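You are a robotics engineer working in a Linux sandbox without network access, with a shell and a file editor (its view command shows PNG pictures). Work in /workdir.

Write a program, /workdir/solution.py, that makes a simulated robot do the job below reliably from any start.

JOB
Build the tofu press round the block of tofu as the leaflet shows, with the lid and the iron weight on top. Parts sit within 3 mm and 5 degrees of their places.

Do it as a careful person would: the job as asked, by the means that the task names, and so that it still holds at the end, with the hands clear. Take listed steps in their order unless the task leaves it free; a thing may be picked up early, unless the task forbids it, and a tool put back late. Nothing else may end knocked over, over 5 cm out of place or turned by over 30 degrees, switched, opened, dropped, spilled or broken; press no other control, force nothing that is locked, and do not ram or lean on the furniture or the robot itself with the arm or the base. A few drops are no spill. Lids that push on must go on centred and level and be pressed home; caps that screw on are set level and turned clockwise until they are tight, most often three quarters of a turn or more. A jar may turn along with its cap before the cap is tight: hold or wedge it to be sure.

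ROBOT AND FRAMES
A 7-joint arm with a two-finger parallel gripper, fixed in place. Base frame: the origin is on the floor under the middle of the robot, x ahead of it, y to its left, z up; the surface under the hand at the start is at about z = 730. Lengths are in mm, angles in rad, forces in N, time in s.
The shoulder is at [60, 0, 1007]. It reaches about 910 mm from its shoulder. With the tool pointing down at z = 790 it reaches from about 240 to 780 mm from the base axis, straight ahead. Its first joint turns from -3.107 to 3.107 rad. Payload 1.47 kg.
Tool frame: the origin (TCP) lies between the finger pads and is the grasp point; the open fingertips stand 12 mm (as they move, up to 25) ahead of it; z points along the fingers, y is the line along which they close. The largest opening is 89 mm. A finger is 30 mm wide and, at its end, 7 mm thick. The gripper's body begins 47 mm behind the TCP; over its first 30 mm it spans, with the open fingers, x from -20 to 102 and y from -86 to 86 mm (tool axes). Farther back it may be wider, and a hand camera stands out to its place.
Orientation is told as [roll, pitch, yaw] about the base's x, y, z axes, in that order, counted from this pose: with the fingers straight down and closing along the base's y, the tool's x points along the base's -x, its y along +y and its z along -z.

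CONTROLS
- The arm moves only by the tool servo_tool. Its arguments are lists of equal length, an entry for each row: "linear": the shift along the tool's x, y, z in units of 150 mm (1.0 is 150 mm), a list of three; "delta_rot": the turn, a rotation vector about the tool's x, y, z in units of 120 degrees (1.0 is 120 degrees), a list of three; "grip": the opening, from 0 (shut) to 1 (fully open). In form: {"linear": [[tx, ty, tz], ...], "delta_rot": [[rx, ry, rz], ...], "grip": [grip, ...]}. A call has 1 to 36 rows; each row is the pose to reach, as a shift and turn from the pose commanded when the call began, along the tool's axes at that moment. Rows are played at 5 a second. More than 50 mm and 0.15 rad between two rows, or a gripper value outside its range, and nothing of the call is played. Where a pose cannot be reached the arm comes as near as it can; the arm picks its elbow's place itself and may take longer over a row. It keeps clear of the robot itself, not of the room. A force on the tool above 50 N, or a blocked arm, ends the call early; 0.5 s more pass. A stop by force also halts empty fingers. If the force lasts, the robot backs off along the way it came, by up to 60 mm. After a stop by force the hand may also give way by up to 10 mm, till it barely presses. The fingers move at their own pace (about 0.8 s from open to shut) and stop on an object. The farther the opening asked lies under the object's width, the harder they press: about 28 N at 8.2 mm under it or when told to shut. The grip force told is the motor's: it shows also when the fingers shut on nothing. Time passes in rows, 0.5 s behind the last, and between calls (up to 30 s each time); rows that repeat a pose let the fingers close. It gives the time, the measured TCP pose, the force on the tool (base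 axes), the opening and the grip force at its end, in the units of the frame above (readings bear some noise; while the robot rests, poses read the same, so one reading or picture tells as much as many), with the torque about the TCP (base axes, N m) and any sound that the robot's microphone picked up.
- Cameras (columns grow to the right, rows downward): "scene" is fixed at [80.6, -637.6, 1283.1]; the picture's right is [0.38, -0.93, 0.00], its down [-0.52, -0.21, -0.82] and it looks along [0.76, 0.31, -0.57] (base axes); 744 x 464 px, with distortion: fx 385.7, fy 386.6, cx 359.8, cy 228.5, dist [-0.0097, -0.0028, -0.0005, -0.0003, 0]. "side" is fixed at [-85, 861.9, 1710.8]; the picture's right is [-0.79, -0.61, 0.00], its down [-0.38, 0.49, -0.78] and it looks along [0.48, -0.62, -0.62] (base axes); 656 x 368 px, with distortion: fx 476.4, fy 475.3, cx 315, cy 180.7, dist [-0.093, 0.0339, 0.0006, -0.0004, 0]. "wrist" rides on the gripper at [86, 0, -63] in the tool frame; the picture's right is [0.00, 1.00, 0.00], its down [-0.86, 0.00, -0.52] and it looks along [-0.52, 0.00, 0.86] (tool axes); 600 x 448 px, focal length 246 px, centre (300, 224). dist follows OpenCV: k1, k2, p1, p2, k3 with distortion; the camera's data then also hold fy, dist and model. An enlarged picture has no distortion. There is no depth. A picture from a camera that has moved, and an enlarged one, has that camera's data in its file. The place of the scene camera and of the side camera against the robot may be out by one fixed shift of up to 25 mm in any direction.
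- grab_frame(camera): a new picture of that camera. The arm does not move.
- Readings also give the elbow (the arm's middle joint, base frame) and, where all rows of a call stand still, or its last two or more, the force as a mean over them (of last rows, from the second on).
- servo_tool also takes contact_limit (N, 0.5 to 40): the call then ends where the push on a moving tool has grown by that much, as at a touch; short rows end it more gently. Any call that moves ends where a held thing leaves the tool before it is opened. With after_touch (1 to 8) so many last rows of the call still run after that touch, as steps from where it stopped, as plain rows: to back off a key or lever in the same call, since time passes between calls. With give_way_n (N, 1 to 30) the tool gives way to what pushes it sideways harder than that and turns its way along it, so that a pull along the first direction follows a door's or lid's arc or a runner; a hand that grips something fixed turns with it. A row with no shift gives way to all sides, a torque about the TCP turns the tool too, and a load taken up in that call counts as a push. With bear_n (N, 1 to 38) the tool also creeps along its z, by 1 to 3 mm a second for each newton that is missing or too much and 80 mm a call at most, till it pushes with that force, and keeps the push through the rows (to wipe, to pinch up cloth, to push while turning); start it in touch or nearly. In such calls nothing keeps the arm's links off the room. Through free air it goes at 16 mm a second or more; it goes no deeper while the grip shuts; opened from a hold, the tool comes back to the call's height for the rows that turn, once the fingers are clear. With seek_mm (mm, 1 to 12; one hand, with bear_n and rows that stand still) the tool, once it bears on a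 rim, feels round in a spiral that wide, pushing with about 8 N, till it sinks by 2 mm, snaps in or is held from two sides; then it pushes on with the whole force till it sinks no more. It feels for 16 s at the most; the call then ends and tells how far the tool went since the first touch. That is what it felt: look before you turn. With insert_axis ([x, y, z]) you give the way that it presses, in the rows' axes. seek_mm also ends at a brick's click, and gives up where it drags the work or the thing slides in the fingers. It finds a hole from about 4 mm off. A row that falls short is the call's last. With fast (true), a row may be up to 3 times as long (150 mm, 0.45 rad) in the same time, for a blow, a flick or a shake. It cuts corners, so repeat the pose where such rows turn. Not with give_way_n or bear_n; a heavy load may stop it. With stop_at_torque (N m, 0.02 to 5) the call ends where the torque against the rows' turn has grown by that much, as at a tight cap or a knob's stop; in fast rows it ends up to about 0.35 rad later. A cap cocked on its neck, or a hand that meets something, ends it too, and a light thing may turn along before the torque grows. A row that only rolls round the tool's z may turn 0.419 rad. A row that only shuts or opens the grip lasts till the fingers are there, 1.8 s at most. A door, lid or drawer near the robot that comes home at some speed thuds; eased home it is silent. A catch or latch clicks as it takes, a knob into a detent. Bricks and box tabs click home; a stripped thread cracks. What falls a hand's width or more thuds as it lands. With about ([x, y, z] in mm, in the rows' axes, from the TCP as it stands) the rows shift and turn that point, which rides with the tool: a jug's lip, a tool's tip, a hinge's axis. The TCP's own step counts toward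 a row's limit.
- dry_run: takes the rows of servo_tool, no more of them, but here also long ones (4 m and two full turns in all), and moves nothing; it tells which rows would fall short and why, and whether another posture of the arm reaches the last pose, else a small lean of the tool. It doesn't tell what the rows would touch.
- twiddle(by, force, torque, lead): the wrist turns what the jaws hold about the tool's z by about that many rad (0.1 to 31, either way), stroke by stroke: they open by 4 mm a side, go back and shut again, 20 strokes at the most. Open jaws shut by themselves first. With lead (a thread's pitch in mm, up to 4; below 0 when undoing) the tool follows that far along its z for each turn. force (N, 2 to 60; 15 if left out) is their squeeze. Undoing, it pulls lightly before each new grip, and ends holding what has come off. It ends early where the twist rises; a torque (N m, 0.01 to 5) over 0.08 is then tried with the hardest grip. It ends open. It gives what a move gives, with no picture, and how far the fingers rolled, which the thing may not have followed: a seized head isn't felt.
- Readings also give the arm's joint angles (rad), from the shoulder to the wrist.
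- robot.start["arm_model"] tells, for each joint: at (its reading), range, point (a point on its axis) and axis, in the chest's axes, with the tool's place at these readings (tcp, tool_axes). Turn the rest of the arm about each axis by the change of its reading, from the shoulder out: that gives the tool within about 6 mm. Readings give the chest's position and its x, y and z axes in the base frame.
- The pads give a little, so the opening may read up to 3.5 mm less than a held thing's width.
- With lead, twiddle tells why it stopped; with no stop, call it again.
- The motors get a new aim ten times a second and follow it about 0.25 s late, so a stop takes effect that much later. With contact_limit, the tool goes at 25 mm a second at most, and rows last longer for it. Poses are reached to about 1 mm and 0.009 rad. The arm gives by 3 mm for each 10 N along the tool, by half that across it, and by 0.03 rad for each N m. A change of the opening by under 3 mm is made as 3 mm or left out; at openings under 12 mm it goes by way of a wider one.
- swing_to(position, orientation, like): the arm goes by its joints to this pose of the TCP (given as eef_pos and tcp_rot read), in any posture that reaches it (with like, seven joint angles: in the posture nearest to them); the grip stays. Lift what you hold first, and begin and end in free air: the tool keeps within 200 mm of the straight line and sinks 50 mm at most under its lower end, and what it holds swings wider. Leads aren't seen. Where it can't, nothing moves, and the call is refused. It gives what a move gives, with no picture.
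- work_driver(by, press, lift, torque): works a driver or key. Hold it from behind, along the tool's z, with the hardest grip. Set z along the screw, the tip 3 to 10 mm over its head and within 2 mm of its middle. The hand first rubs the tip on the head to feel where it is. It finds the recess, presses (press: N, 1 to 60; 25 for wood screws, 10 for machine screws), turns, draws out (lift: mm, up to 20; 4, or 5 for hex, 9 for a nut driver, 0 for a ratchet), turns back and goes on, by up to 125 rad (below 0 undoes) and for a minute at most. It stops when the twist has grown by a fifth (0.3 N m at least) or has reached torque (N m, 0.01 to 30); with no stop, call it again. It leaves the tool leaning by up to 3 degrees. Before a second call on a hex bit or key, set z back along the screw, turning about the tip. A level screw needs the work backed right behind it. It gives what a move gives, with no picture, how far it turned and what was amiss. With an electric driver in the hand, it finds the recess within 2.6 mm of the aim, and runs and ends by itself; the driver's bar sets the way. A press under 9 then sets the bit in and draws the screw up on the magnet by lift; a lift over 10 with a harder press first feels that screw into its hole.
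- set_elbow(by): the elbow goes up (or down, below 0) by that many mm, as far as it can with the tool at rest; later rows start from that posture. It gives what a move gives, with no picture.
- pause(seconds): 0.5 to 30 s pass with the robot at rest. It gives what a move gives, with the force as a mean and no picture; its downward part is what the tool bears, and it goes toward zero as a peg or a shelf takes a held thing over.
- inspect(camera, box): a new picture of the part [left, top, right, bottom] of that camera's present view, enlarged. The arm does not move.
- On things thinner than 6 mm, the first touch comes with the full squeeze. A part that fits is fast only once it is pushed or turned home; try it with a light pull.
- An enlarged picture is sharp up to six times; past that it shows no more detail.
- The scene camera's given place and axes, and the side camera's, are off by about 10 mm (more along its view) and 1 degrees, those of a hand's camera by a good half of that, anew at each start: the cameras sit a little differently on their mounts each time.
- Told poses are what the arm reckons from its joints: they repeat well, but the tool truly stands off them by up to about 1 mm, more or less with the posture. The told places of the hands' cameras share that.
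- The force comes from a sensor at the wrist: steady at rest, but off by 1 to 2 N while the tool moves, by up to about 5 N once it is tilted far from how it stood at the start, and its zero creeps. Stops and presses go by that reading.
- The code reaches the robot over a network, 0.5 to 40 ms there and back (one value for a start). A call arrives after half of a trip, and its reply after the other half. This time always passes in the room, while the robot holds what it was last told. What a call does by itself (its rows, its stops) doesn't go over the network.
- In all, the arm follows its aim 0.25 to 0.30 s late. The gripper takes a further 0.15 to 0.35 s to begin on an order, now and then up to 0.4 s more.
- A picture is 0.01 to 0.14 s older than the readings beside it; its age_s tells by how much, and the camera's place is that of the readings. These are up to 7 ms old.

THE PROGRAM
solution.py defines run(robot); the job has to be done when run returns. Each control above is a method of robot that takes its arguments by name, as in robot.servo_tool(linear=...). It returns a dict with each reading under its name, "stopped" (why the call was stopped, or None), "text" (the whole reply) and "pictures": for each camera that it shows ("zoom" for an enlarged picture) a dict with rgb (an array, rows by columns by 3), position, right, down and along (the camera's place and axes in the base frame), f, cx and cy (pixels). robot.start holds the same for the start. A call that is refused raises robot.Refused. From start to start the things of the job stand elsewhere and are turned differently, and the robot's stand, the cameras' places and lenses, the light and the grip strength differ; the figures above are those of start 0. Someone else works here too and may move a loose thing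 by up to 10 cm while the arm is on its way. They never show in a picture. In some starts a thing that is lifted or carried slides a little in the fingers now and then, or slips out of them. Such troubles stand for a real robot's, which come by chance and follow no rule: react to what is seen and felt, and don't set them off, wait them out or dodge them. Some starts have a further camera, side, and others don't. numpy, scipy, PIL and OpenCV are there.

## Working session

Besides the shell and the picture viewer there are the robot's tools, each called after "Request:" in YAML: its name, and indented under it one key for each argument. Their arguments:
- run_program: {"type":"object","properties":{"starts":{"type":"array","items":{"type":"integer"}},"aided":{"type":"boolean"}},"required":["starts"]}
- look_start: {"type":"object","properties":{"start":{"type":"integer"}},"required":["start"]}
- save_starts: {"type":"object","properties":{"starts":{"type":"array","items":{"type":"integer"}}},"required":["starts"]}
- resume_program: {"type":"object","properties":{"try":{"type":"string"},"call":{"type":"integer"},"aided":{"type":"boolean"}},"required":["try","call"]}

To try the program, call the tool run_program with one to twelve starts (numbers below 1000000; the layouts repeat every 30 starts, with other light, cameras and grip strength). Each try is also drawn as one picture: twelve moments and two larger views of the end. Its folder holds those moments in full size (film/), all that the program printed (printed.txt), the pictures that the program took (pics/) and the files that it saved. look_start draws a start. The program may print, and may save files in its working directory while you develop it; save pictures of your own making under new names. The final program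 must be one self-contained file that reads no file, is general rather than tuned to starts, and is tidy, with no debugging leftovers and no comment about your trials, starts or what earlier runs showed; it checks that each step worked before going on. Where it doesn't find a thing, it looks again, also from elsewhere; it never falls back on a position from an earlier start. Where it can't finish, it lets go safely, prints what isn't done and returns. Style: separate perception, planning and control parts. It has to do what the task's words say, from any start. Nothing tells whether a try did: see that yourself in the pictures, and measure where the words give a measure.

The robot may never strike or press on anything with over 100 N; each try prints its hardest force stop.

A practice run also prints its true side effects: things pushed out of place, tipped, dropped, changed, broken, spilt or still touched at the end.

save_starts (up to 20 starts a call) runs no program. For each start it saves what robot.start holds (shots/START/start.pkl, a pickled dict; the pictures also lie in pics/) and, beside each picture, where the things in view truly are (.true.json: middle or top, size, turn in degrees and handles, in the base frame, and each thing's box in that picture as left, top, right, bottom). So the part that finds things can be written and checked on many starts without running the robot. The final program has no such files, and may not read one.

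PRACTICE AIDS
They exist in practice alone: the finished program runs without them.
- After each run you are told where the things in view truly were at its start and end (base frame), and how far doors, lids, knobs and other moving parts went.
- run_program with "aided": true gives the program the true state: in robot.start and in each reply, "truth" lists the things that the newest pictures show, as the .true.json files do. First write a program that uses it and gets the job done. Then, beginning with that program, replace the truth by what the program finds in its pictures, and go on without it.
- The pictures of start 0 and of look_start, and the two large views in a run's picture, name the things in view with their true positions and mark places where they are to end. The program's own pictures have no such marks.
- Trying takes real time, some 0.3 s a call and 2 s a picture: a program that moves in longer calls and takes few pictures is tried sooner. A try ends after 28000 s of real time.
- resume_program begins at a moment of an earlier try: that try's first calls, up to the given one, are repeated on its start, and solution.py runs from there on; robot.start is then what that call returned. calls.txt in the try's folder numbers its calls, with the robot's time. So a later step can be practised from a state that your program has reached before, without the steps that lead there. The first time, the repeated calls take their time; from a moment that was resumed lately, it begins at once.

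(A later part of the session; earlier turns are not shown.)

```bash
cd /workdir && grep -B7 -A8 "#213 " runs/032_start11/log.txt | sed 's/stopped in row \([0-9]*\): the force on the tool changed.*got/TOUCH\1/' | cut -c1-200;  grep -B3 -A6 "#142 " runs/032_start11/log.txt | sed 's/stopped in row \([0-9]*\): the force on the tool changed.*got/TOUCH\1/' | cut -c1-200; grep -A14 "^> take tofu" runs/032_start5/log.txt | cut -c1-200
```

```text
  fit165 track_press press sc 0.78 n 373 [626.67 92.43 754.40] yaw 118.31 tilt 0.24 d (0.15 -0.09 -0.29 | -0.01 -0.02 -0.00) true [626.0, 92.0, 743.0] 118.0 top 756.0
   #208 servo rows 10 {'contact_limit': 3.0} t326.1 pos [595.8 147.1 888. ] F [-0.2 -0.6 -0.3] w 8.8 gf 28.0   err (0.04 0.08 0.18 | 0.15 0.11 -0.22)
   TRUTH short mould board [597.0, 148.0, 832.0] -151.0 tilt 1
  fit166 track_held short board sc 0.84 n 69 [596.56 147.18 872.75] yaw -151.61 tilt 0.56 d (0.01 -0.32 0.02 | 0.10 0.02 -0.07) true [597.0, 148.0, 832.0] -151.0 top 867.0
  fit167 track_press press sc 0.77 n 349 [626.60 92.27 754.42] yaw 118.15 tilt 0.16 d (-0.11 0.14 0.03 | 0.11 -0.02 -0.16) true [626.0, 92.0, 743.0] 118.0 top 756.0
> seat short board
   #212 servo rows 36 {'contact_limit': 2.0} t330.0 pos [596.5 147.4 879.8] F [-0.3 -0.4  0.1] w 8.8 gf 28.4 TOUCH10  err (1.30 0.50 -35.07 | 0.11 0.19 -0.17)
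   #213 servo rows 24 {'bear_n': 2.5} t335.4 pos [595.4 147.4 857.3] F [-0.1 -0.4 -0.4] w 8.8 gf 28.0   err (-1.31 -0.64 22.48 | 0.00 0.00 0.00)
   #214 servo rows 16 {'contact_limit': 10.0} t339.2 pos [595.4 147.2 847.1] F [-3.  -1.7  4.9] w 8.8 gf 28.0   err (-0.06 0.19 -2.38 | 0.00 0.00 0.00)
   TRUTH short mould board [597.0, 148.0, 791.0] -151.0 tilt 1
  fit168 track_held short board sc 0.92 n 59 [595.90 147.45 831.02] yaw -151.56 tilt 0.34 d (0.23 -0.34 -0.53 | 0.05 -0.52 -0.01) true [597.0, 148.0, 791.0] -151.0 top 826.0
  fit169 track_press press sc 0.73 n 289 [626.00 92.36 753.92] yaw 118.31 tilt 0.10 d (0.36 0.49 -0.51 | 0.01 -0.06 0.16) true [626.0, 92.0, 743.0] 118.0 top 756.0
  HOME seat short board True (-0.05 0.02 -0.53 | 0.25 -0.15 0.13)
   #218 servo rows 2  t342.3 pos [595.3 147.2 847. ] F [-0.4 -0.3 -0.1] w 21.1 gf 0.2   err (-0.12 0.10 -1.69 | 0.00 -0.00 0.00)
   #219 servo rows 8 {'contact_limit': 8.0} t344.5 pos [595.5 147.3 875. ] F [-0.3  0.  -0.2] w 21.1 gf 0.1   err (0.54 0.26 0.32 | 0.00 -0.00 0.00)
   #220 servo rows 4  t345.9 pos [595.2 147.3 920.3] F [-0.2 -0.3 -0.2] w 21.1 gf 0.0   err (0.14 0.05 -0.06 | 0.00 0.11 0.00)
  fit115 track_press press sc 0.85 n 195 [625.94 91.73 755.01] yaw 118.18 tilt 0.33 d (-0.04 0.29 0.11 | -0.01 0.02 0.02) true [626.0, 92.0, 743.0] 118.0 top 756.0
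> seat long board
   #141 servo rows 21 {'contact_limit': 2.0} t222.3 pos [592.1  75.3 838.1] F [ 0.3 -0.7  0.4] w 8.8 gf 27.9 TOUCH13  err (0.41 0.24 -10.02 | 0.25 0.03 0.05)
   #142 servo rows 24 {'bear_n': 2.5} t227.7 pos [592.8  74.7 837.4] F [ 1.1 -2.2  1.8] w 8.8 gf 27.4   err (0.87 -0.33 0.69 | -0.17 0.00 0.11)
   #143 servo rows 24 {'bear_n': 2.5} t233.0 pos [592.7  74.8 833.9] F [ 1.8 -1.9  1.1] w 8.8 gf 28.0   err (-0.10 0.05 3.50 | -0.00 0.23 -0.00)
   #144 servo rows 8 {'contact_limit': 10.0} t235.2 pos [592.6  75.6 831.3] F [-0.1 -2.4  6.8] w 8.8 gf 28.5   err (-0.78 -0.30 -3.21 | -0.06 0.29 -0.00)
   TRUTH long mould board [593.0, 75.0, 787.0] 118.0 tilt 0
  fit116 track_held long board sc 0.87 n 100 [593.04 75.93 815.95] yaw 118.02 tilt 0.77 d (0.47 -0.02 -0.57 | 0.02 -0.05 -0.18) true [593.0, 75.0, 787.0] 118.0 top 826.0
  fit117 track_press press sc 0.83 n 176 [626.02 91.90 754.80] yaw 118.19 tilt 0.28 d (0.11 -0.15 -0.21 | 0.01 -0.05 0.01) true [626.0, 92.0, 743.0] 118.0 top 756.0
  HOME seat long board True (-0.30 -0.05 0.65 | -0.04 0.50 -0.17)
> take tofu insert w56.0 grasp (11.11 0.00 -14.97 | 0.00 55.00 0.00)(0.00 0.00 0.00 | 0.00 0.00 0.00) spare 8 [839.68 -363.42 777.48] yaw 124.54 tilt 0.51
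   #37 servo rows 26  t78.0 pos [ 776.7 -273.9  830.9] F [ 0.1 -0.1 -0.7] w 88.4 gf 0.1   err (-0.36 0.30 0.62 | -0.11 -0.15 -0.12)
  fit52 track tofu sc 0.99 n 92 [840.22 -363.44 776.91] yaw 124.49 tilt 0.21 d (-0.32 -0.43 -0.58 | 0.39 -0.11 -0.06) true [839.0, -363.0, 754.0] 124.0 top 778.0
   #40 servo rows 5  t81.0 pos [ 810.6 -320.9  790. ] F [ 0.1 -0.2 -0.2] w 88.4 gf 0.0   err (-0.44 -0.04 0.98 | 0.18 -0.04 0.24)
  fit53 track tofu sc 0.97 n 76 [839.66 -362.91 776.76] yaw 124.47 tilt 0.72 d (0.75 0.16 -0.15 | -0.37 0.72 -0.01) true [839.0, -363.0, 754.0] 124.0 top 778.0
   #43 servo rows 12 {'contact_limit': 3.0} t85.2 pos [ 832.6 -353.5  760.8] F [ 0.2 -0.1 -0.2] w 88.4 gf 0.0   err (-1.14 0.30 0.19 | -0.18 0.21 -0.02)
   #44 servo rows 2  t88.2 pos [ 832.5 -353.3  760.5] F [ 0.1  0.2 -0.8] w 58.0 gf 3.3 stopped in row 2: the held thing left the tool; the commanded pose is now the measured one  err (-1.23 0.19 0.13 
   #45 servo rows 2  t90.0 pos [ 832.6 -353.   761. ] F [0.3 0.  0.1] w 55.6 gf 10.2 stopped in row 2: the held thing left the tool; the commanded pose is now the measured one  err (0.30 -0.26 -0.44 |
   #46 servo rows 10  t92.5 pos [ 832.7 -353.3  880.2] F [ 0.3 -0.5 -3.5] w 50.4 gf 2.3   err (-0.16 0.09 0.48 | -0.05 -0.23 0.03)
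   TRUTH firm tofu block [844.0, -370.0, 872.0] 124.0 tilt 0
  fit54 track_held tofu sc 0.18 n 63 [841.20 -364.75 871.66] yaw 124.44 tilt 0.24 d (-3.98 0.01 -1.11 | 0.01 -0.31 -0.03) true [844.0, -370.0, 872.0] 124.0 top 896.0
  fit62 track_held tofu sc 0.92 n 74 [844.31 -369.23 871.43] yaw 124.46 tilt 0.42 d (-9.19 -0.01 -2.52 | -0.05 -7.70 -0.02) true [844.0, -370.0, 872.0] 124.0 top 896.0
> insert tofu
   #49 servo rows 22  t100.7 pos [386.5   3.2 859.9] F [ 0.4 -0.4 -3.5] w 50.4 gf 2.6   err (0.89 0.46 -0.08 | 0.34 -0.23 0.07)
   TRUTH firm tofu block [397.0, -14.0, 852.0] 120.0 tilt 0
```

Request:
run_program:
  starts: [1,2,4,6,7,8,9,10]
  aided: true

```text
start 1: the program ran to its end; ended at 3939 s after 3060 calls; force stops 7, the hardest at 50 N; side effects: none; picture: runs/033_start1/film.png
truly, at the start (base frame, mm): grooved stone slab middle [467.0, 138.0, 743.0], turned -108.0 degrees; firm tofu block middle [441.0, -81.0, 762.0], turned 147.0 degrees; long mould board middle [535.0, 436.0, 777.0], turned -61.0 degrees; short mould board middle [443.0, 386.0, 773.0], turned -61.0 degrees; long mould board middle [580.0, 461.0, 777.0], turned -61.0 degrees; short mould board middle [489.0, 411.0, 773.0], turned -61.0 degrees; pressing lid middle [751.0, -153.0, 765.0], turned 135.0 degrees; iron ring weight middle [657.0, 183.0, 745.0], turned -49.0 degrees; blue tofu plate middle [498.0, -111.0, 734.0], turned -87.0 degrees
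truly, at the end (base frame, mm): grooved stone slab middle [467.0, 138.0, 743.0], turned -108.0 degrees; firm tofu block middle [462.0, 110.0, 780.0], turned -108.0 degrees; long mould board middle [502.0, 126.0, 787.0], turned -108.0 degrees; short mould board middle [487.0, 197.0, 791.0], turned 161.0 degrees; long mould board middle [432.0, 149.0, 787.0], turned -109.0 degrees; short mould board middle [350.0, -372.0, 765.0], turned 120.0 degrees; pressing lid middle [751.0, -153.0, 765.0], turned 135.0 degrees; iron ring weight middle [657.0, 183.0, 745.0], turned -49.0 degrees; blue tofu plate middle [499.0, -111.0, 734.0], turned -87.0 degrees
Not done, because too many tries failed. Not in place: short board, lid, ring weight

start 2: the program ran to its end; ended at 585 s after 397 calls; force stops 0; side effects: none; picture: runs/033_start2/film.png
truly, at the start (base frame, mm): grooved stone slab middle [513.0, 75.0, 743.0], turned -27.0 degrees; firm tofu block middle [410.0, -113.0, 763.0], turned 116.0 degrees; long mould board middle [617.0, 339.0, 777.0], turned -93.0 degrees; short mould board middle [514.0, 345.0, 773.0], turned -93.0 degrees; long mould board middle [669.0, 336.0, 777.0], turned -93.0 degrees; short mould board middle [566.0, 342.0, 773.0], turned -93.0 degrees; pressing lid middle [748.0, -180.0, 765.0], turned 85.0 degrees; iron ring weight middle [716.0, 55.0, 745.0], turned -75.0 degrees; board holder middle [592.0, 341.0, 740.0], turned -93.0 degrees
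truly, at the end (base frame, mm): grooved stone slab middle [513.0, 75.0, 743.0], turned -27.0 degrees; firm tofu block middle [515.0, 79.0, 780.0], turned 153.0 degrees; long mould board middle [530.0, 107.0, 787.0], turned 153.0 degrees; short mould board middle [569.0, 47.0, 791.0], turned -117.0 degrees; long mould board middle [497.0, 43.0, 787.0], turned 153.0 degrees; short mould board middle [458.0, 104.0, 791.0], turned -117.0 degrees; pressing lid middle [514.0, 75.0, 839.0], turned 153.0 degrees; iron ring weight middle [514.0, 75.0, 831.0], turned -22.0 degrees; blue tofu plate middle [454.0, -153.0, 734.0], turned -98.0 degrees; board holder middle [588.0, 341.0, 740.0], turned -93.0 degrees; leaflet middle [923.0, 55.0, 863.0], turned -96.0 degrees
Trying again: a move was stopped in row 2: the held thing left the tool; the commanded pose is now the measured one.
Done: the press is built, with the lid and the weight on top.

start 4: the program ran to its end; ended at 448 s after 298 calls; force stops 0; side effects: none; picture: runs/033_start4/film.png
truly, at the start (base frame, mm): grooved stone slab middle [580.0, 90.0, 743.0], turned -90.0 degrees; firm tofu block middle [377.0, -43.0, 754.0], turned -30.0 degrees; long mould board middle [561.0, 328.0, 777.0], turned -76.0 degrees; short mould board middle [460.0, 303.0, 773.0], turned -76.0 degrees; long mould board middle [612.0, 341.0, 777.0], turned -76.0 degrees; short mould board middle [511.0, 316.0, 773.0], turned -76.0 degrees; pressing lid middle [742.0, 116.0, 765.0], turned -62.0 degrees; iron ring weight middle [737.0, -301.0, 745.0], turned 43.0 degrees; board holder middle [536.0, 322.0, 740.0], turned -76.0 degrees
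truly, at the end (base frame, mm): grooved stone slab middle [580.0, 90.0, 743.0], turned -90.0 degrees; firm tofu block middle [580.0, 91.0, 780.0], turned 90.0 degrees; long mould board middle [617.0, 90.0, 787.0], turned -90.0 degrees; short mould board middle [581.0, 152.0, 791.0], turned -180.0 degrees; long mould board middle [544.0, 90.0, 787.0], turned 90.0 degrees; short mould board middle [581.0, 27.0, 791.0], turned -180.0 degrees; pressing lid middle [580.0, 90.0, 839.0], turned -90.0 degrees; iron ring weight middle [580.0, 90.0, 831.0], turned 63.0 degrees; blue tofu plate middle [555.0, -140.0, 734.0], turned -90.0 degrees; board holder middle [536.0, 322.0, 740.0], turned -76.0 degrees; leaflet middle [919.0, 11.0, 863.0], turned -91.0 degrees
Trying again: the tofu is not where it was.
Done: the press is built, with the lid and the weight on top.

start 6: the program ran to its end; ended at 428 s after 281 calls; force stops 0; side effects: none; picture: runs/033_start6/film.png
truly, at the start (base frame, mm): grooved stone slab middle [513.0, -2.0, 743.0], turned 2.0 degrees; firm tofu block middle [498.0, -279.0, 760.0], turned -70.0 degrees; long mould board middle [690.0, 224.0, 777.0], turned -91.0 degrees; short mould board middle [586.0, 227.0, 773.0], turned -91.0 degrees; long mould board middle [742.0, 223.0, 777.0], turned -91.0 degrees; short mould board middle [638.0, 226.0, 773.0], turned -91.0 degrees; pressing lid middle [732.0, -29.0, 765.0], turned 87.0 degrees; iron ring weight middle [742.0, -256.0, 745.0], turned -83.0 degrees; board holder middle [664.0, 225.0, 740.0], turned -91.0 degrees
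truly, at the end (base frame, mm): grooved stone slab middle [513.0, -2.0, 743.0], turned 2.0 degrees; firm tofu block middle [515.0, 1.0, 780.0], turned 1.0 degrees; long mould board middle [512.0, 34.0, 787.0], turned -178.0 degrees; short mould board middle [576.0, 0.0, 791.0], turned -88.0 degrees; long mould board middle [515.0, -39.0, 787.0], turned -178.0 degrees; short mould board middle [451.0, -5.0, 791.0], turned 93.0 degrees; pressing lid middle [514.0, -2.0, 839.0], turned 2.0 degrees; iron ring weight middle [513.0, -2.0, 831.0], turned -152.0 degrees; board holder middle [663.0, 225.0, 740.0], turned -91.0 degrees; blue tofu plate middle [596.0, -278.0, 734.0], turned -117.0 degrees; leaflet middle [921.0, -48.0, 863.0], turned -83.0 degrees
Done: the press is built, with the lid and the weight on top.

start 7: the program ran to its end; ended at 477 s after 303 calls; force stops 0; side effects: none; picture: runs/033_start7/film.png
truly, at the start (base frame, mm): grooved stone slab middle [549.0, 39.0, 743.0], turned -76.0 degrees; firm tofu block middle [709.0, 92.0, 754.0], turned 87.0 degrees; long mould board middle [511.0, 326.0, 777.0], turned -69.0 degrees; short mould board middle [414.0, 288.0, 773.0], turned -69.0 degrees; long mould board middle [560.0, 345.0, 777.0], turned -69.0 degrees; short mould board middle [463.0, 307.0, 773.0], turned -69.0 degrees; pressing lid middle [718.0, -100.0, 765.0], turned 130.0 degrees; iron ring weight middle [814.0, -256.0, 745.0], turned 171.0 degrees; blue tofu plate middle [555.0, -190.0, 734.0], turned -90.0 degrees
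truly, at the end (base frame, mm): grooved stone slab middle [549.0, 39.0, 743.0], turned -76.0 degrees; firm tofu block middle [552.0, 36.0, 780.0], turned -76.0 degrees; long mould board middle [585.0, 47.0, 787.0], turned 104.0 degrees; short mould board middle [565.0, -23.0, 791.0], turned -166.0 degrees; long mould board middle [514.0, 30.0, 787.0], turned 104.0 degrees; short mould board middle [534.0, 99.0, 791.0], turned -166.0 degrees; pressing lid middle [550.0, 39.0, 839.0], turned 103.0 degrees; iron ring weight middle [550.0, 39.0, 831.0], turned -175.0 degrees; blue tofu plate middle [555.0, -190.0, 734.0], turned -90.0 degrees; board holder middle [486.0, 316.0, 740.0], turned -69.0 degrees; leaflet middle [927.0, 57.0, 863.0], turned -95.0 degrees
Done: the press is built, with the lid and the weight on top.

start 8: the program ran to its end; ended at 469 s after 310 calls; force stops 0; side effects: none; picture: runs/033_start8/film.png
truly, at the start (base frame, mm): grooved stone slab middle [671.0, 121.0, 743.0], turned -168.0 degrees; firm tofu block middle [549.0, -258.0, 758.0], turned -11.0 degrees; long mould board middle [573.0, 320.0, 777.0], turned -89.0 degrees; short mould board middle [469.0, 318.0, 773.0], turned -89.0 degrees; long mould board middle [625.0, 320.0, 777.0], turned -89.0 degrees; short mould board middle [521.0, 319.0, 773.0], turned -89.0 degrees; pressing lid middle [475.0, 142.0, 765.0], turned 34.0 degrees; iron ring weight middle [687.0, -292.0, 745.0], turned 56.0 degrees; blue tofu plate middle [555.0, -140.0, 734.0], turned -90.0 degrees; board holder middle [547.0, 319.0, 740.0], turned -89.0 degrees
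truly, at the end (base frame, mm): grooved stone slab middle [671.0, 121.0, 743.0], turned -168.0 degrees; firm tofu block middle [675.0, 121.0, 780.0], turned 12.0 degrees; long mould board middle [680.0, 85.0, 787.0], turned -168.0 degrees; short mould board middle [733.0, 134.0, 791.0], turned 102.0 degrees; long mould board middle [664.0, 157.0, 787.0], turned -168.0 degrees; short mould board middle [611.0, 108.0, 791.0], turned 102.0 degrees; pressing lid middle [672.0, 120.0, 839.0], turned 12.0 degrees; iron ring weight middle [672.0, 121.0, 831.0], turned 8.0 degrees; leaflet middle [934.0, 24.0, 863.0], turned -92.0 degrees; board holder middle [547.0, 319.0, 740.0], turned -89.0 degrees; blue tofu plate middle [555.0, -140.0, 734.0], turned -90.0 degrees
Done: the press is built, with the lid and the weight on top.

start 9: the program ran to its end; ended at 486 s after 326 calls; force stops 0; side effects: none; picture: runs/033_start9/film.png
truly, at the start (base frame, mm): grooved stone slab middle [551.0, 76.0, 743.0], turned -88.0 degrees; firm tofu block middle [434.0, -103.0, 759.0], turned -39.0 degrees; long mould board middle [542.0, 305.0, 777.0], turned -84.0 degrees; short mould board middle [439.0, 294.0, 773.0], turned -84.0 degrees; long mould board middle [594.0, 310.0, 777.0], turned -84.0 degrees; short mould board middle [491.0, 300.0, 773.0], turned -84.0 degrees; pressing lid middle [725.0, -76.0, 765.0], turned -146.0 degrees; iron ring weight middle [684.0, -316.0, 745.0], turned 134.0 degrees; blue tofu plate middle [506.0, -192.0, 734.0], turned -105.0 degrees
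truly, at the end (base frame, mm): grooved stone slab middle [551.0, 76.0, 743.0], turned -88.0 degrees; firm tofu block middle [553.0, 76.0, 780.0], turned 92.0 degrees; long mould board middle [588.0, 77.0, 787.0], turned -88.0 degrees; short mould board middle [550.0, 138.0, 791.0], turned -178.0 degrees; long mould board middle [515.0, 74.0, 787.0], turned -88.0 degrees; short mould board middle [555.0, 13.0, 791.0], turned -178.0 degrees; pressing lid middle [553.0, 76.0, 839.0], turned -88.0 degrees; iron ring weight middle [553.0, 77.0, 831.0], turned 160.0 degrees; board holder middle [518.0, 302.0, 740.0], turned -84.0 degrees; blue tofu plate middle [506.0, -192.0, 734.0], turned -105.0 degrees; leaflet middle [974.0, 129.0, 863.0], turned -97.0 degrees
Trying again: the ring weight is not where it was.
Done: the press is built, with the lid and the weight on top.

start 10: the program ran to its end; ended at 429 s after 267 calls; force stops 0; side effects: none; picture: runs/033_start10/film.png
truly, at the start (base frame, mm): grooved stone slab middle [540.0, 57.0, 743.0], turned 101.0 degrees; firm tofu block middle [736.0, 165.0, 754.0], turned 9.0 degrees; long mould board middle [548.0, 326.0, 777.0], turned -111.0 degrees; short mould board middle [451.0, 364.0, 773.0], turned -111.0 degrees; long mould board middle [597.0, 307.0, 777.0], turned -111.0 degrees; short mould board middle [500.0, 345.0, 773.0], turned -111.0 degrees; pressing lid middle [732.0, -81.0, 765.0], turned 138.0 degrees; iron ring weight middle [349.0, -49.0, 745.0], turned 89.0 degrees; board holder middle [524.0, 336.0, 740.0], turned -111.0 degrees
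truly, at the end (base frame, mm): grooved stone slab middle [540.0, 57.0, 743.0], turned 101.0 degrees; firm tofu block middle [541.0, 57.0, 780.0], turned -79.0 degrees; long mould board middle [576.0, 64.0, 787.0], turned 101.0 degrees; short mould board middle [551.0, -4.0, 791.0], turned -169.0 degrees; long mould board middle [504.0, 51.0, 787.0], turned 101.0 degrees; short mould board middle [529.0, 119.0, 791.0], turned -170.0 degrees; pressing lid middle [540.0, 57.0, 839.0], turned 99.0 degrees; iron ring weight middle [541.0, 57.0, 831.0], turned 109.0 degrees; blue tofu plate middle [555.0, -190.0, 734.0], turned -90.0 degrees; board holder middle [524.0, 336.0, 740.0], turned -111.0 degrees; leaflet middle [953.0, 61.0, 863.0], turned -91.0 degrees
Done: the press is built, with the lid and the weight on top.
```

```bash
cd /workdir && ls && wc -l parts/*.py && cat dev/tr.py && cat sm && cat lg
```

```text
dev
lg
mk.sh
mont.py
parts
parts_old
pics
runs
shots
sm
solution.py
st.py
st2.py
start0
  115 parts/10_geometry.py
  211 parts/20_models.py
  195 parts/30_fit.py
  128 parts/40_find.py
  322 parts/45_scene.py
   80 parts/50_kin.py
  118 parts/55_grips.py
  211 parts/60_plan.py
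  138 parts/70_arm.py
  360 parts/80_job.py
 1878 total
import pickle,sys,glob
for run in sys.argv[2:]:
    D=pickle.load(open(f'/workdir/runs/{run}/log.pkl','rb'));last=None;o=[]
    for p in D['pics']:
        c=[(t['centre'],t.get('yaw'),t.get('tilt')) for t in p['truth'] or [] if sys.argv[1] in t['name']]
        if c and c!=last: o.append('#%d %s'%(p['n'],c));last=c
    print(run,'\n  '+'\n  '.join(o[-12:]))
#!/bin/bash
# sm RUN... : short summary
for r in "$@"; do echo "== $r"; grep -E "^> (take|seat|take_stock|survey|views_round|set_down|drag|give_up)|^!|HOME|bear_n|left the tool|sound|Traceback|Error|^real" /workdir/runs/$r/log.txt | sed -E 's/\(0.00 0.00 0.00 \| 0.00 0.00 0.00\)//; s/ servo rows / r/; s/ err .*//; s/ yaw .*//; s/\.([0-9])[0-9]/.\1/g' | awk '/^> seat/{n++;next} /^!/{t=$0; sub(/^! Trouble in [a-z_]* /,"",t); if(t==l)next; l=t; print; next} {l=""} /HOME (adopt|inspect_press) .* True/&&!V{next} {print}' V=$V | cut -c1-150; done
#!/bin/bash
# lg run [from-pattern] [n]
sed -n "/${2:-^> take}/,\$p" /workdir/runs/$1/log.txt | sed 's/stopped in row \([0-9]*\): the force on the tool changed.*got/TOUCH\1/; s/{.contact_limit.: \([0-9.]*\)}/cl\1/; s/ servo rows / r/; s/; the commanded pose is now the measured one//' | head -n ${3:-1000} | cut -c1-210
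```

```bash
cd /workdir && cat parts/80_job.py
```

```text
# =============================================================================
# The job
# =============================================================================

SURVEY = ((-30, 90), (-330, 90), (-250, 270), (30, 270), (330, 270), (250, 90))
SLAB_VIEWS = ((90, -25, 290), (130, 10, 230), (180, 0, 290), (270, -25, 290), (270, 30, 270))
SURVEY_HEIGHT = 1100.0
CARRY_HEIGHT = 118.0
LOOKING_OPENING = 14.0
TOFU_SQUEEZE = 7.0
LIGHT_TOUCH = 2.0
MAX_MOVES = 60


class Job:
    def __init__(self, robot):
        self.arm = Arm(robot)
        self.scene = Scene()
        self.planner = Planner(self.scene, self.arm.kinematics)
        self.surveyed = False
        self.part = self.grip = self.purpose = self.grasp = None
        self.holding, self.unloaded, self.mishaps = False, 0.0, 0

    # ---- moving

    def fingers_hold(self):
        """Whether the part is between the fingers. Tofu is held so lightly that its weight has to tell."""
        arm, width = self.arm, self.grip.width
        if self.part.shape is TOFU:
            return arm.reading["grasp_force"] > 0.8 or self.unloaded - arm.force[2] > 1.8
        return arm.reading["grasp_force"] > 1.5 and -5 < arm.width - width < 6

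    def felt(self, stopped):
        """Follows the held part through a move, and notices when it is gone."""
        if self.holding:
            self.part.pose = self.arm.pose @ inverse(self.grasp)
            if not self.fingers_hold():
                self.arm.settle()
            if not self.fingers_hold():
                self.holding = False
                raise Trouble(f"the {self.part.name} slipped out of the fingers")
        return stopped

    def follow(self, path, **options):
        stopped = self.felt(self.arm.follow(path, **options))
        if stopped:
            raise Trouble(f"a move was {stopped}")

    def go(self, target):
        path = self.planner.route(self.arm.aim, target, self.arm.opening, self.part if self.holding else None)
        if path is None:
            raise Trouble("there is no clear way")
        self.follow(path)

    def creep(self, target, limit):
        """A short straight move that ends at a touch."""
        return self.felt(self.arm.follow(self.arm.kinematics.path(self.arm.aim, target, 5), contact_limit=limit))

    def rise(self, height):
        if height > 1:
            self.follow(self.planner.rise(self.arm.aim, height))

    # ---- looking

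    def look(self, shape, pose, margin=12.0):
        return self.arm.close_up(shape.corners(pose), self.scene.mount, margin)

    def wide_view(self):
        view = self.arm.picture()
        if self.holding:
            view.load = self.part.shape.boxes(view.tool @ inverse(self.grasp), 4.0)
        return view

    def stand_back(self):
        """Rises for wide views. Empty fingers are then nearly shut, so that they hide the least."""
        self.rise(self.scene.table + 220 - self.arm.pose[2, 3])
        if not self.holding:
            self.arm.opening = LOOKING_OPENING

    def survey(self, nudge=0.0):
        """Wide views of the whole table."""
        arm, views = self.arm, []
        self.stand_back()
        self.follow(self.planner.rise(arm.aim, max(SURVEY_HEIGHT - arm.pose[2, 3], 1), 30))
        for y, yaw in SURVEY:
            pose = self.planner.pulled_in(tool_pose((540 + nudge, y, SURVEY_HEIGHT - abs(nudge)), deg(yaw + nudge / 4)))
            if self.surveyed or not arm.swing(pose):
                self.go(pose)
            self.surveyed = True
            views.append(self.wide_view())
        return views

    def views_round(self, pose, distance=340):
        """Three views of a place on the table, from different sides."""
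        self.stand_back()
        point, views = np.r_[pose[:2, 3], self.scene.table + 40], []
        for yaw in np.arctan2(point[1], point[0]) + deg([100, 180, 260]):
            self.go(self.planner.pulled_in(view_pose(point, yaw, 0, distance, 0.5 if self.holding else 0.25)))
            views.append(self.wide_view())
        return views

    def calibrate(self):
        """Finds the slab, and with it the camera's mount. Returns the map of the table."""
        scene = self.scene
        for nudge in (0, 60, -60):
            wide_views, close_views = self.survey(nudge), []
            if scene.spot_slab(wide_views):
                for yaw, pitch, distance in SLAB_VIEWS:
                    self.go(self.planner.pulled_in(view_pose(scene.slab[:3, 3], deg(yaw), deg(pitch), distance)))
                    close_views.append(self.look(SLAB, scene.slab, 25))
                if scene.calibrate(close_views, wide_views):
                    return TableMap(wide_views, scene.mount)
        raise Stuck("the slab was not found")

    def search_on(self):
        """Surveys the table anew for as long as something has no known place."""
        scene = self.scene
        for nudge in (60, -60, 0):
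            if scene.missing():
                scene.find_missing(TableMap(self.survey(nudge), scene.mount))
        if scene.missing():
            raise Stuck(f"the {scene.missing()[0]} was not found")

    def take_stock(self, pose):
        """Looks afresh at everything round a place where something went amiss."""
        views = self.views_round(pose)
        self.scene.forget_moved(views, pose, self.part if self.holding else None)
        self.scene.find_missing(TableMap(views, self.scene.mount, area_round(pose, 250)))
        self.search_on()

    def sight(self, part, views):
        """Fits a loose part afresh; if it lies askew, to the earlier views as well."""
        views.append(self.look(part.shape, part.pose, 20))
        fit = self.scene.track(part, views[-1:])
        if fit.score < 0.55:
            raise Trouble(f"the {part.name} is not where it was")
        if tilt_of(fit.pose) > deg(10) and len(views) > 1:
            fit = self.scene.track(part, views, fit.pose, NEAR_REACHES)
        part.pose = fit.pose

    def sight_held(self):
        """Finds how the part lies between the fingers. Returns whether it was made out."""
        part = self.part
        view = self.look(part.shape, part.pose)
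        self.felt(None)
        fit = self.scene.track_held(part, view, self.grip)
        if fit is None or fit.score < 0.4:
            return False
        part.pose, self.grasp = fit.pose, inverse(fit.pose) @ view.tool
        return True

    def sight_press(self):
        return self.scene.track_press([self.look(SLAB, self.scene.slab)])

    # ---- taking and letting go

    def approach(self, part, grip):
        """Brings the open fingers round a part, looking at it on the way."""
        self.arm.opening, views = grip.opening, []
        for distance in (120, 50, 18)[:2 + grip.shallow]:
            self.go(self.planner.pulled_in(backed(grip.tool(part), distance), 3))
            self.sight(part, views)
        if not self.arm.kinematics.reaches(grip.tool(part), 0.0):
            raise Trouble(f"the {part.name} lies farther off than it seemed")
        if self.creep(grip.tool(part), 3.0) and gap(self.arm.pose, grip.tool(part))[0] > 3.5:
            raise Trouble(f"the fingers met something on their way to the {part.name}")

    def take(self):
        arm, part, grip = self.arm, self.part, self.grip
        part.failed_grips.append(grip.pose)
        self.approach(part, grip)
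        self.unloaded = arm.force[2]
        if arm.grip(grip.width - TOFU_SQUEEZE if part.shape is TOFU else 0):
            arm.grip(arm.opening)
        if not self.fingers_hold():
            raise Trouble(f"the {part.name} is not between the fingers")
        part.failed_grips.pop()
        part.pose, grip.settle = part.pose @ grip.settle, np.eye(4)
        self.holding, self.grasp, self.mishaps = True, inverse(part.pose) @ arm.pose, 0

    def lift(self):
        self.rise(self.scene.table + CARRY_HEIGHT - self.part.corners()[:, 2].min())
        self.sight_held()

    def release(self):
        """Opens the fingers and draws them back the way they came."""
        self.holding = False
        self.arm.grip(self.grip.parting)
        self.creep(self.planner.pulled_in(backed(self.arm.aim, 30), 1), 8.0)
        self.rise(45)

    def drag(self):
        """Slides the tofu nearer. Where it only shifts in the fingers, the move goes on."""
        arm = self.arm
        end = self.planner.best_drag(self.part, self.grip, self.grasp)[1]
        for _ in range(0 if end is None else 8):
            stopped = arm.follow(arm.kinematics.path(arm.aim, end, 8, inverse(self.grasp)), contact_limit=8.0)
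            self.part.pose = arm.pose @ inverse(self.grasp)
            if not stopped or "left the tool" not in stopped or not self.fingers_hold():
                break
        self.release()

    def set_down(self):
        """Sets the held part on a bare spot of the table, from where it can be taken with a better grip."""
        rest = self.planner.best_rest(self.part, self.grip, self.grasp)[1]
        if rest is None:
            raise Stuck(f"there is no place to set the {self.part.name} down")
        self.go(self.planner.pulled_in(raised(rest, 90) @ self.grasp))
        for height in (30, 8):
            self.sight_held()
            self.creep(raised(rest, height) @ self.grasp, 3.0)
        self.felt(self.arm.lower(self.arm.aim, 16, LIGHT_TOUCH))
        self.release()
        self.part.pose = rest

    # ---- building in

    def line_up(self, choice, height):
        """Holds the part at a height over its place, as the pictures of both show it."""
        for _ in range(4):
            if self.creep(raised(self.planner.goal(*choice), height) @ self.grasp, 3.0):
                return False
            if not (self.sight_held() and self.sight_press()):
                return False
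            distance, angle = gap(self.part.pose, raised(self.planner.goal(*choice), height))
            if distance < 2.0 and angle < 0.012:
                return True
        return distance < 3.0 and angle < 0.025

    def seat(self, choice, beside):
        """Lowers the part till it bears, wiggling it if it catches, and looks whether it is home."""
        arm, part, goal = self.arm, self.part, self.planner.goal(*choice)
        foot = -Z * (SLOT_DEPTH if part.shape is SHORT else part.shape.size[2])
        miss = carry(goal, foot) + beside - carry(part.pose, foot)
        top = rigid(arm.aim[:3, :3], arm.pose[:3, 3] + miss * (1, 1, 0))
        floor = top[2, 3] + miss[2] - 2.5
        self.felt(arm.lower(top, top[2, 3] - floor, LIGHT_TOUCH))
        for radius in (1.8, 2.4):
            if part.shape is not TOFU and arm.pose[2, 3] > top[2, 3] - 11:
                self.felt(arm.wiggle(radius, 2.5))
        self.felt(arm.lower(arm.aim, max(arm.pose[2, 3] - floor, 2.0), HANDLING[part.shape].push))
        return self.sight_held() and self.sight_press() and is_home(part.shape, part.pose, self.planner.goal(*choice))

    def insert(self):
        """Puts the held part into its place. Returns False if that cannot be done with this grip.

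        A part that stays caught is tried again a little toward its lower side.
        """
        part, hovers, beside = self.part, HANDLING[self.part.shape].hovers, np.zeros(3)
        for _ in range(5):
            choice = self.planner.best_place(part, self.grip, self.grasp)[1]
            if choice is None:
                break
            self.go(self.planner.pulled_in(raised(self.planner.goal(*choice), hovers[0] + 25) @ self.grasp, 3))
            if not self.sight_press():
                self.take_stock(self.scene.slab)
            elif all(self.line_up(choice, height) for height in hovers):
                if self.seat(choice, beside):
                    self.release()
                    return True
                if part.shape is not TOFU and tilt_of(part.pose) > deg(1):
                    beside += 1.3 * unit(part.pose[:3, 2] * (1, 1, 0))
            self.lift()
        return False

    def check(self, part):
        """Looks whether the part that was let go sits in its place; if in doubt, from other sides too."""
        scene = self.scene
        views = [self.look(SLAB, scene.slab)]
        if not scene.confirm(part, views) and not scene.confirm(part, views + self.views_round(scene.slab, 260)):
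            raise Trouble(f"the {part.name} does not sit in its place")

    def inspect_press(self):
        """A last look from all sides, with the hand clear."""
        scene = self.scene
        views = self.views_round(scene.slab, 280)
        scene.track_press(views)
        for part in (*scene.boards, scene.ring):
            if not (scene.track_seated(part, views) and is_home(part.shape, part.pose, scene.slab @ part.place, 1.35)):
                part.place = None
                raise Stuck(f"the {part.name} has left its place")

    # ---- the order of work

    def choose(self):
        """The next part in the leaflet's order, and how to grip it; of two like boards, the easier one."""
        loose = self.scene.loose()
        plans = [(*self.planner.plan(part), part) for part in loose if part.shape is loose[0].shape]
        _, self.grip, self.purpose, self.part = min(plans, key=lambda plan: plan[0])
        if self.grip is None:
            raise Stuck(f"the {self.part.name} cannot be gripped where it lies")

    def move(self):
        """Takes the next part, unless one is still in the fingers, and brings it a step on."""
        if not self.holding:
            self.search_on()
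            self.choose()
            self.take()
        if self.purpose == DRAG:
            self.drag()
            return
        self.lift()
        if self.purpose == INSERT and self.mishaps < 4 and self.insert():
            self.check(self.part)
        else:
            self.purpose = REST
            self.set_down()

    def recover(self):
        """After a mishap with empty fingers: draws back and finds out where things are now."""
        if self.arm.opening < self.grip.parting:
            self.arm.grip(self.grip.parting)
        self.creep(self.planner.pulled_in(backed(self.arm.aim, 40), 1), 10.0)
        self.take_stock(self.scene.slab if self.part.pose is None else self.part.pose)
        self.scene.adopt(self.part)

    def build(self):
        scene = self.scene
        table_map = self.calibrate()
        scene.spots = table_map.bare_spots(scene.table, scene.grey)
        scene.find_missing(table_map)
        self.search_on()
        unsure = False
        for _ in range(MAX_MOVES):
            try:
                if unsure:
                    self.recover()
                    unsure = False
                if not scene.loose():
                    self.inspect_press()
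                    return
                self.move()
            except Trouble as trouble:
                print(f"Trying again: {trouble}.")
                self.mishaps += 1
                unsure = not self.holding
        raise Stuck("too many tries failed")

    def give_up(self):
        """Leaves the hand empty and clear of the table."""
        arm = self.arm
        with contextlib.suppress(Trouble, Stuck):
            if self.holding and self.purpose != DRAG:
                self.lift()
                self.set_down()
        with contextlib.suppress(Trouble):
            if self.holding:
                arm.follow(arm.kinematics.path(arm.aim, raised(arm.aim, -350), 5), contact_limit=3.0)
                self.release()
            arm.follow(self.planner.rise(arm.aim, 100))


def run(robot):
    job = Job(robot)
    try:
        job.build()
        print("Done: the press is built, with the lid and the weight on top.")
    except (Stuck, Trouble) as reason:
        job.give_up()
        print(f"Not done, because {reason}. Not in place:", ", ".join(part.name for part in job.scene.loose()))
```

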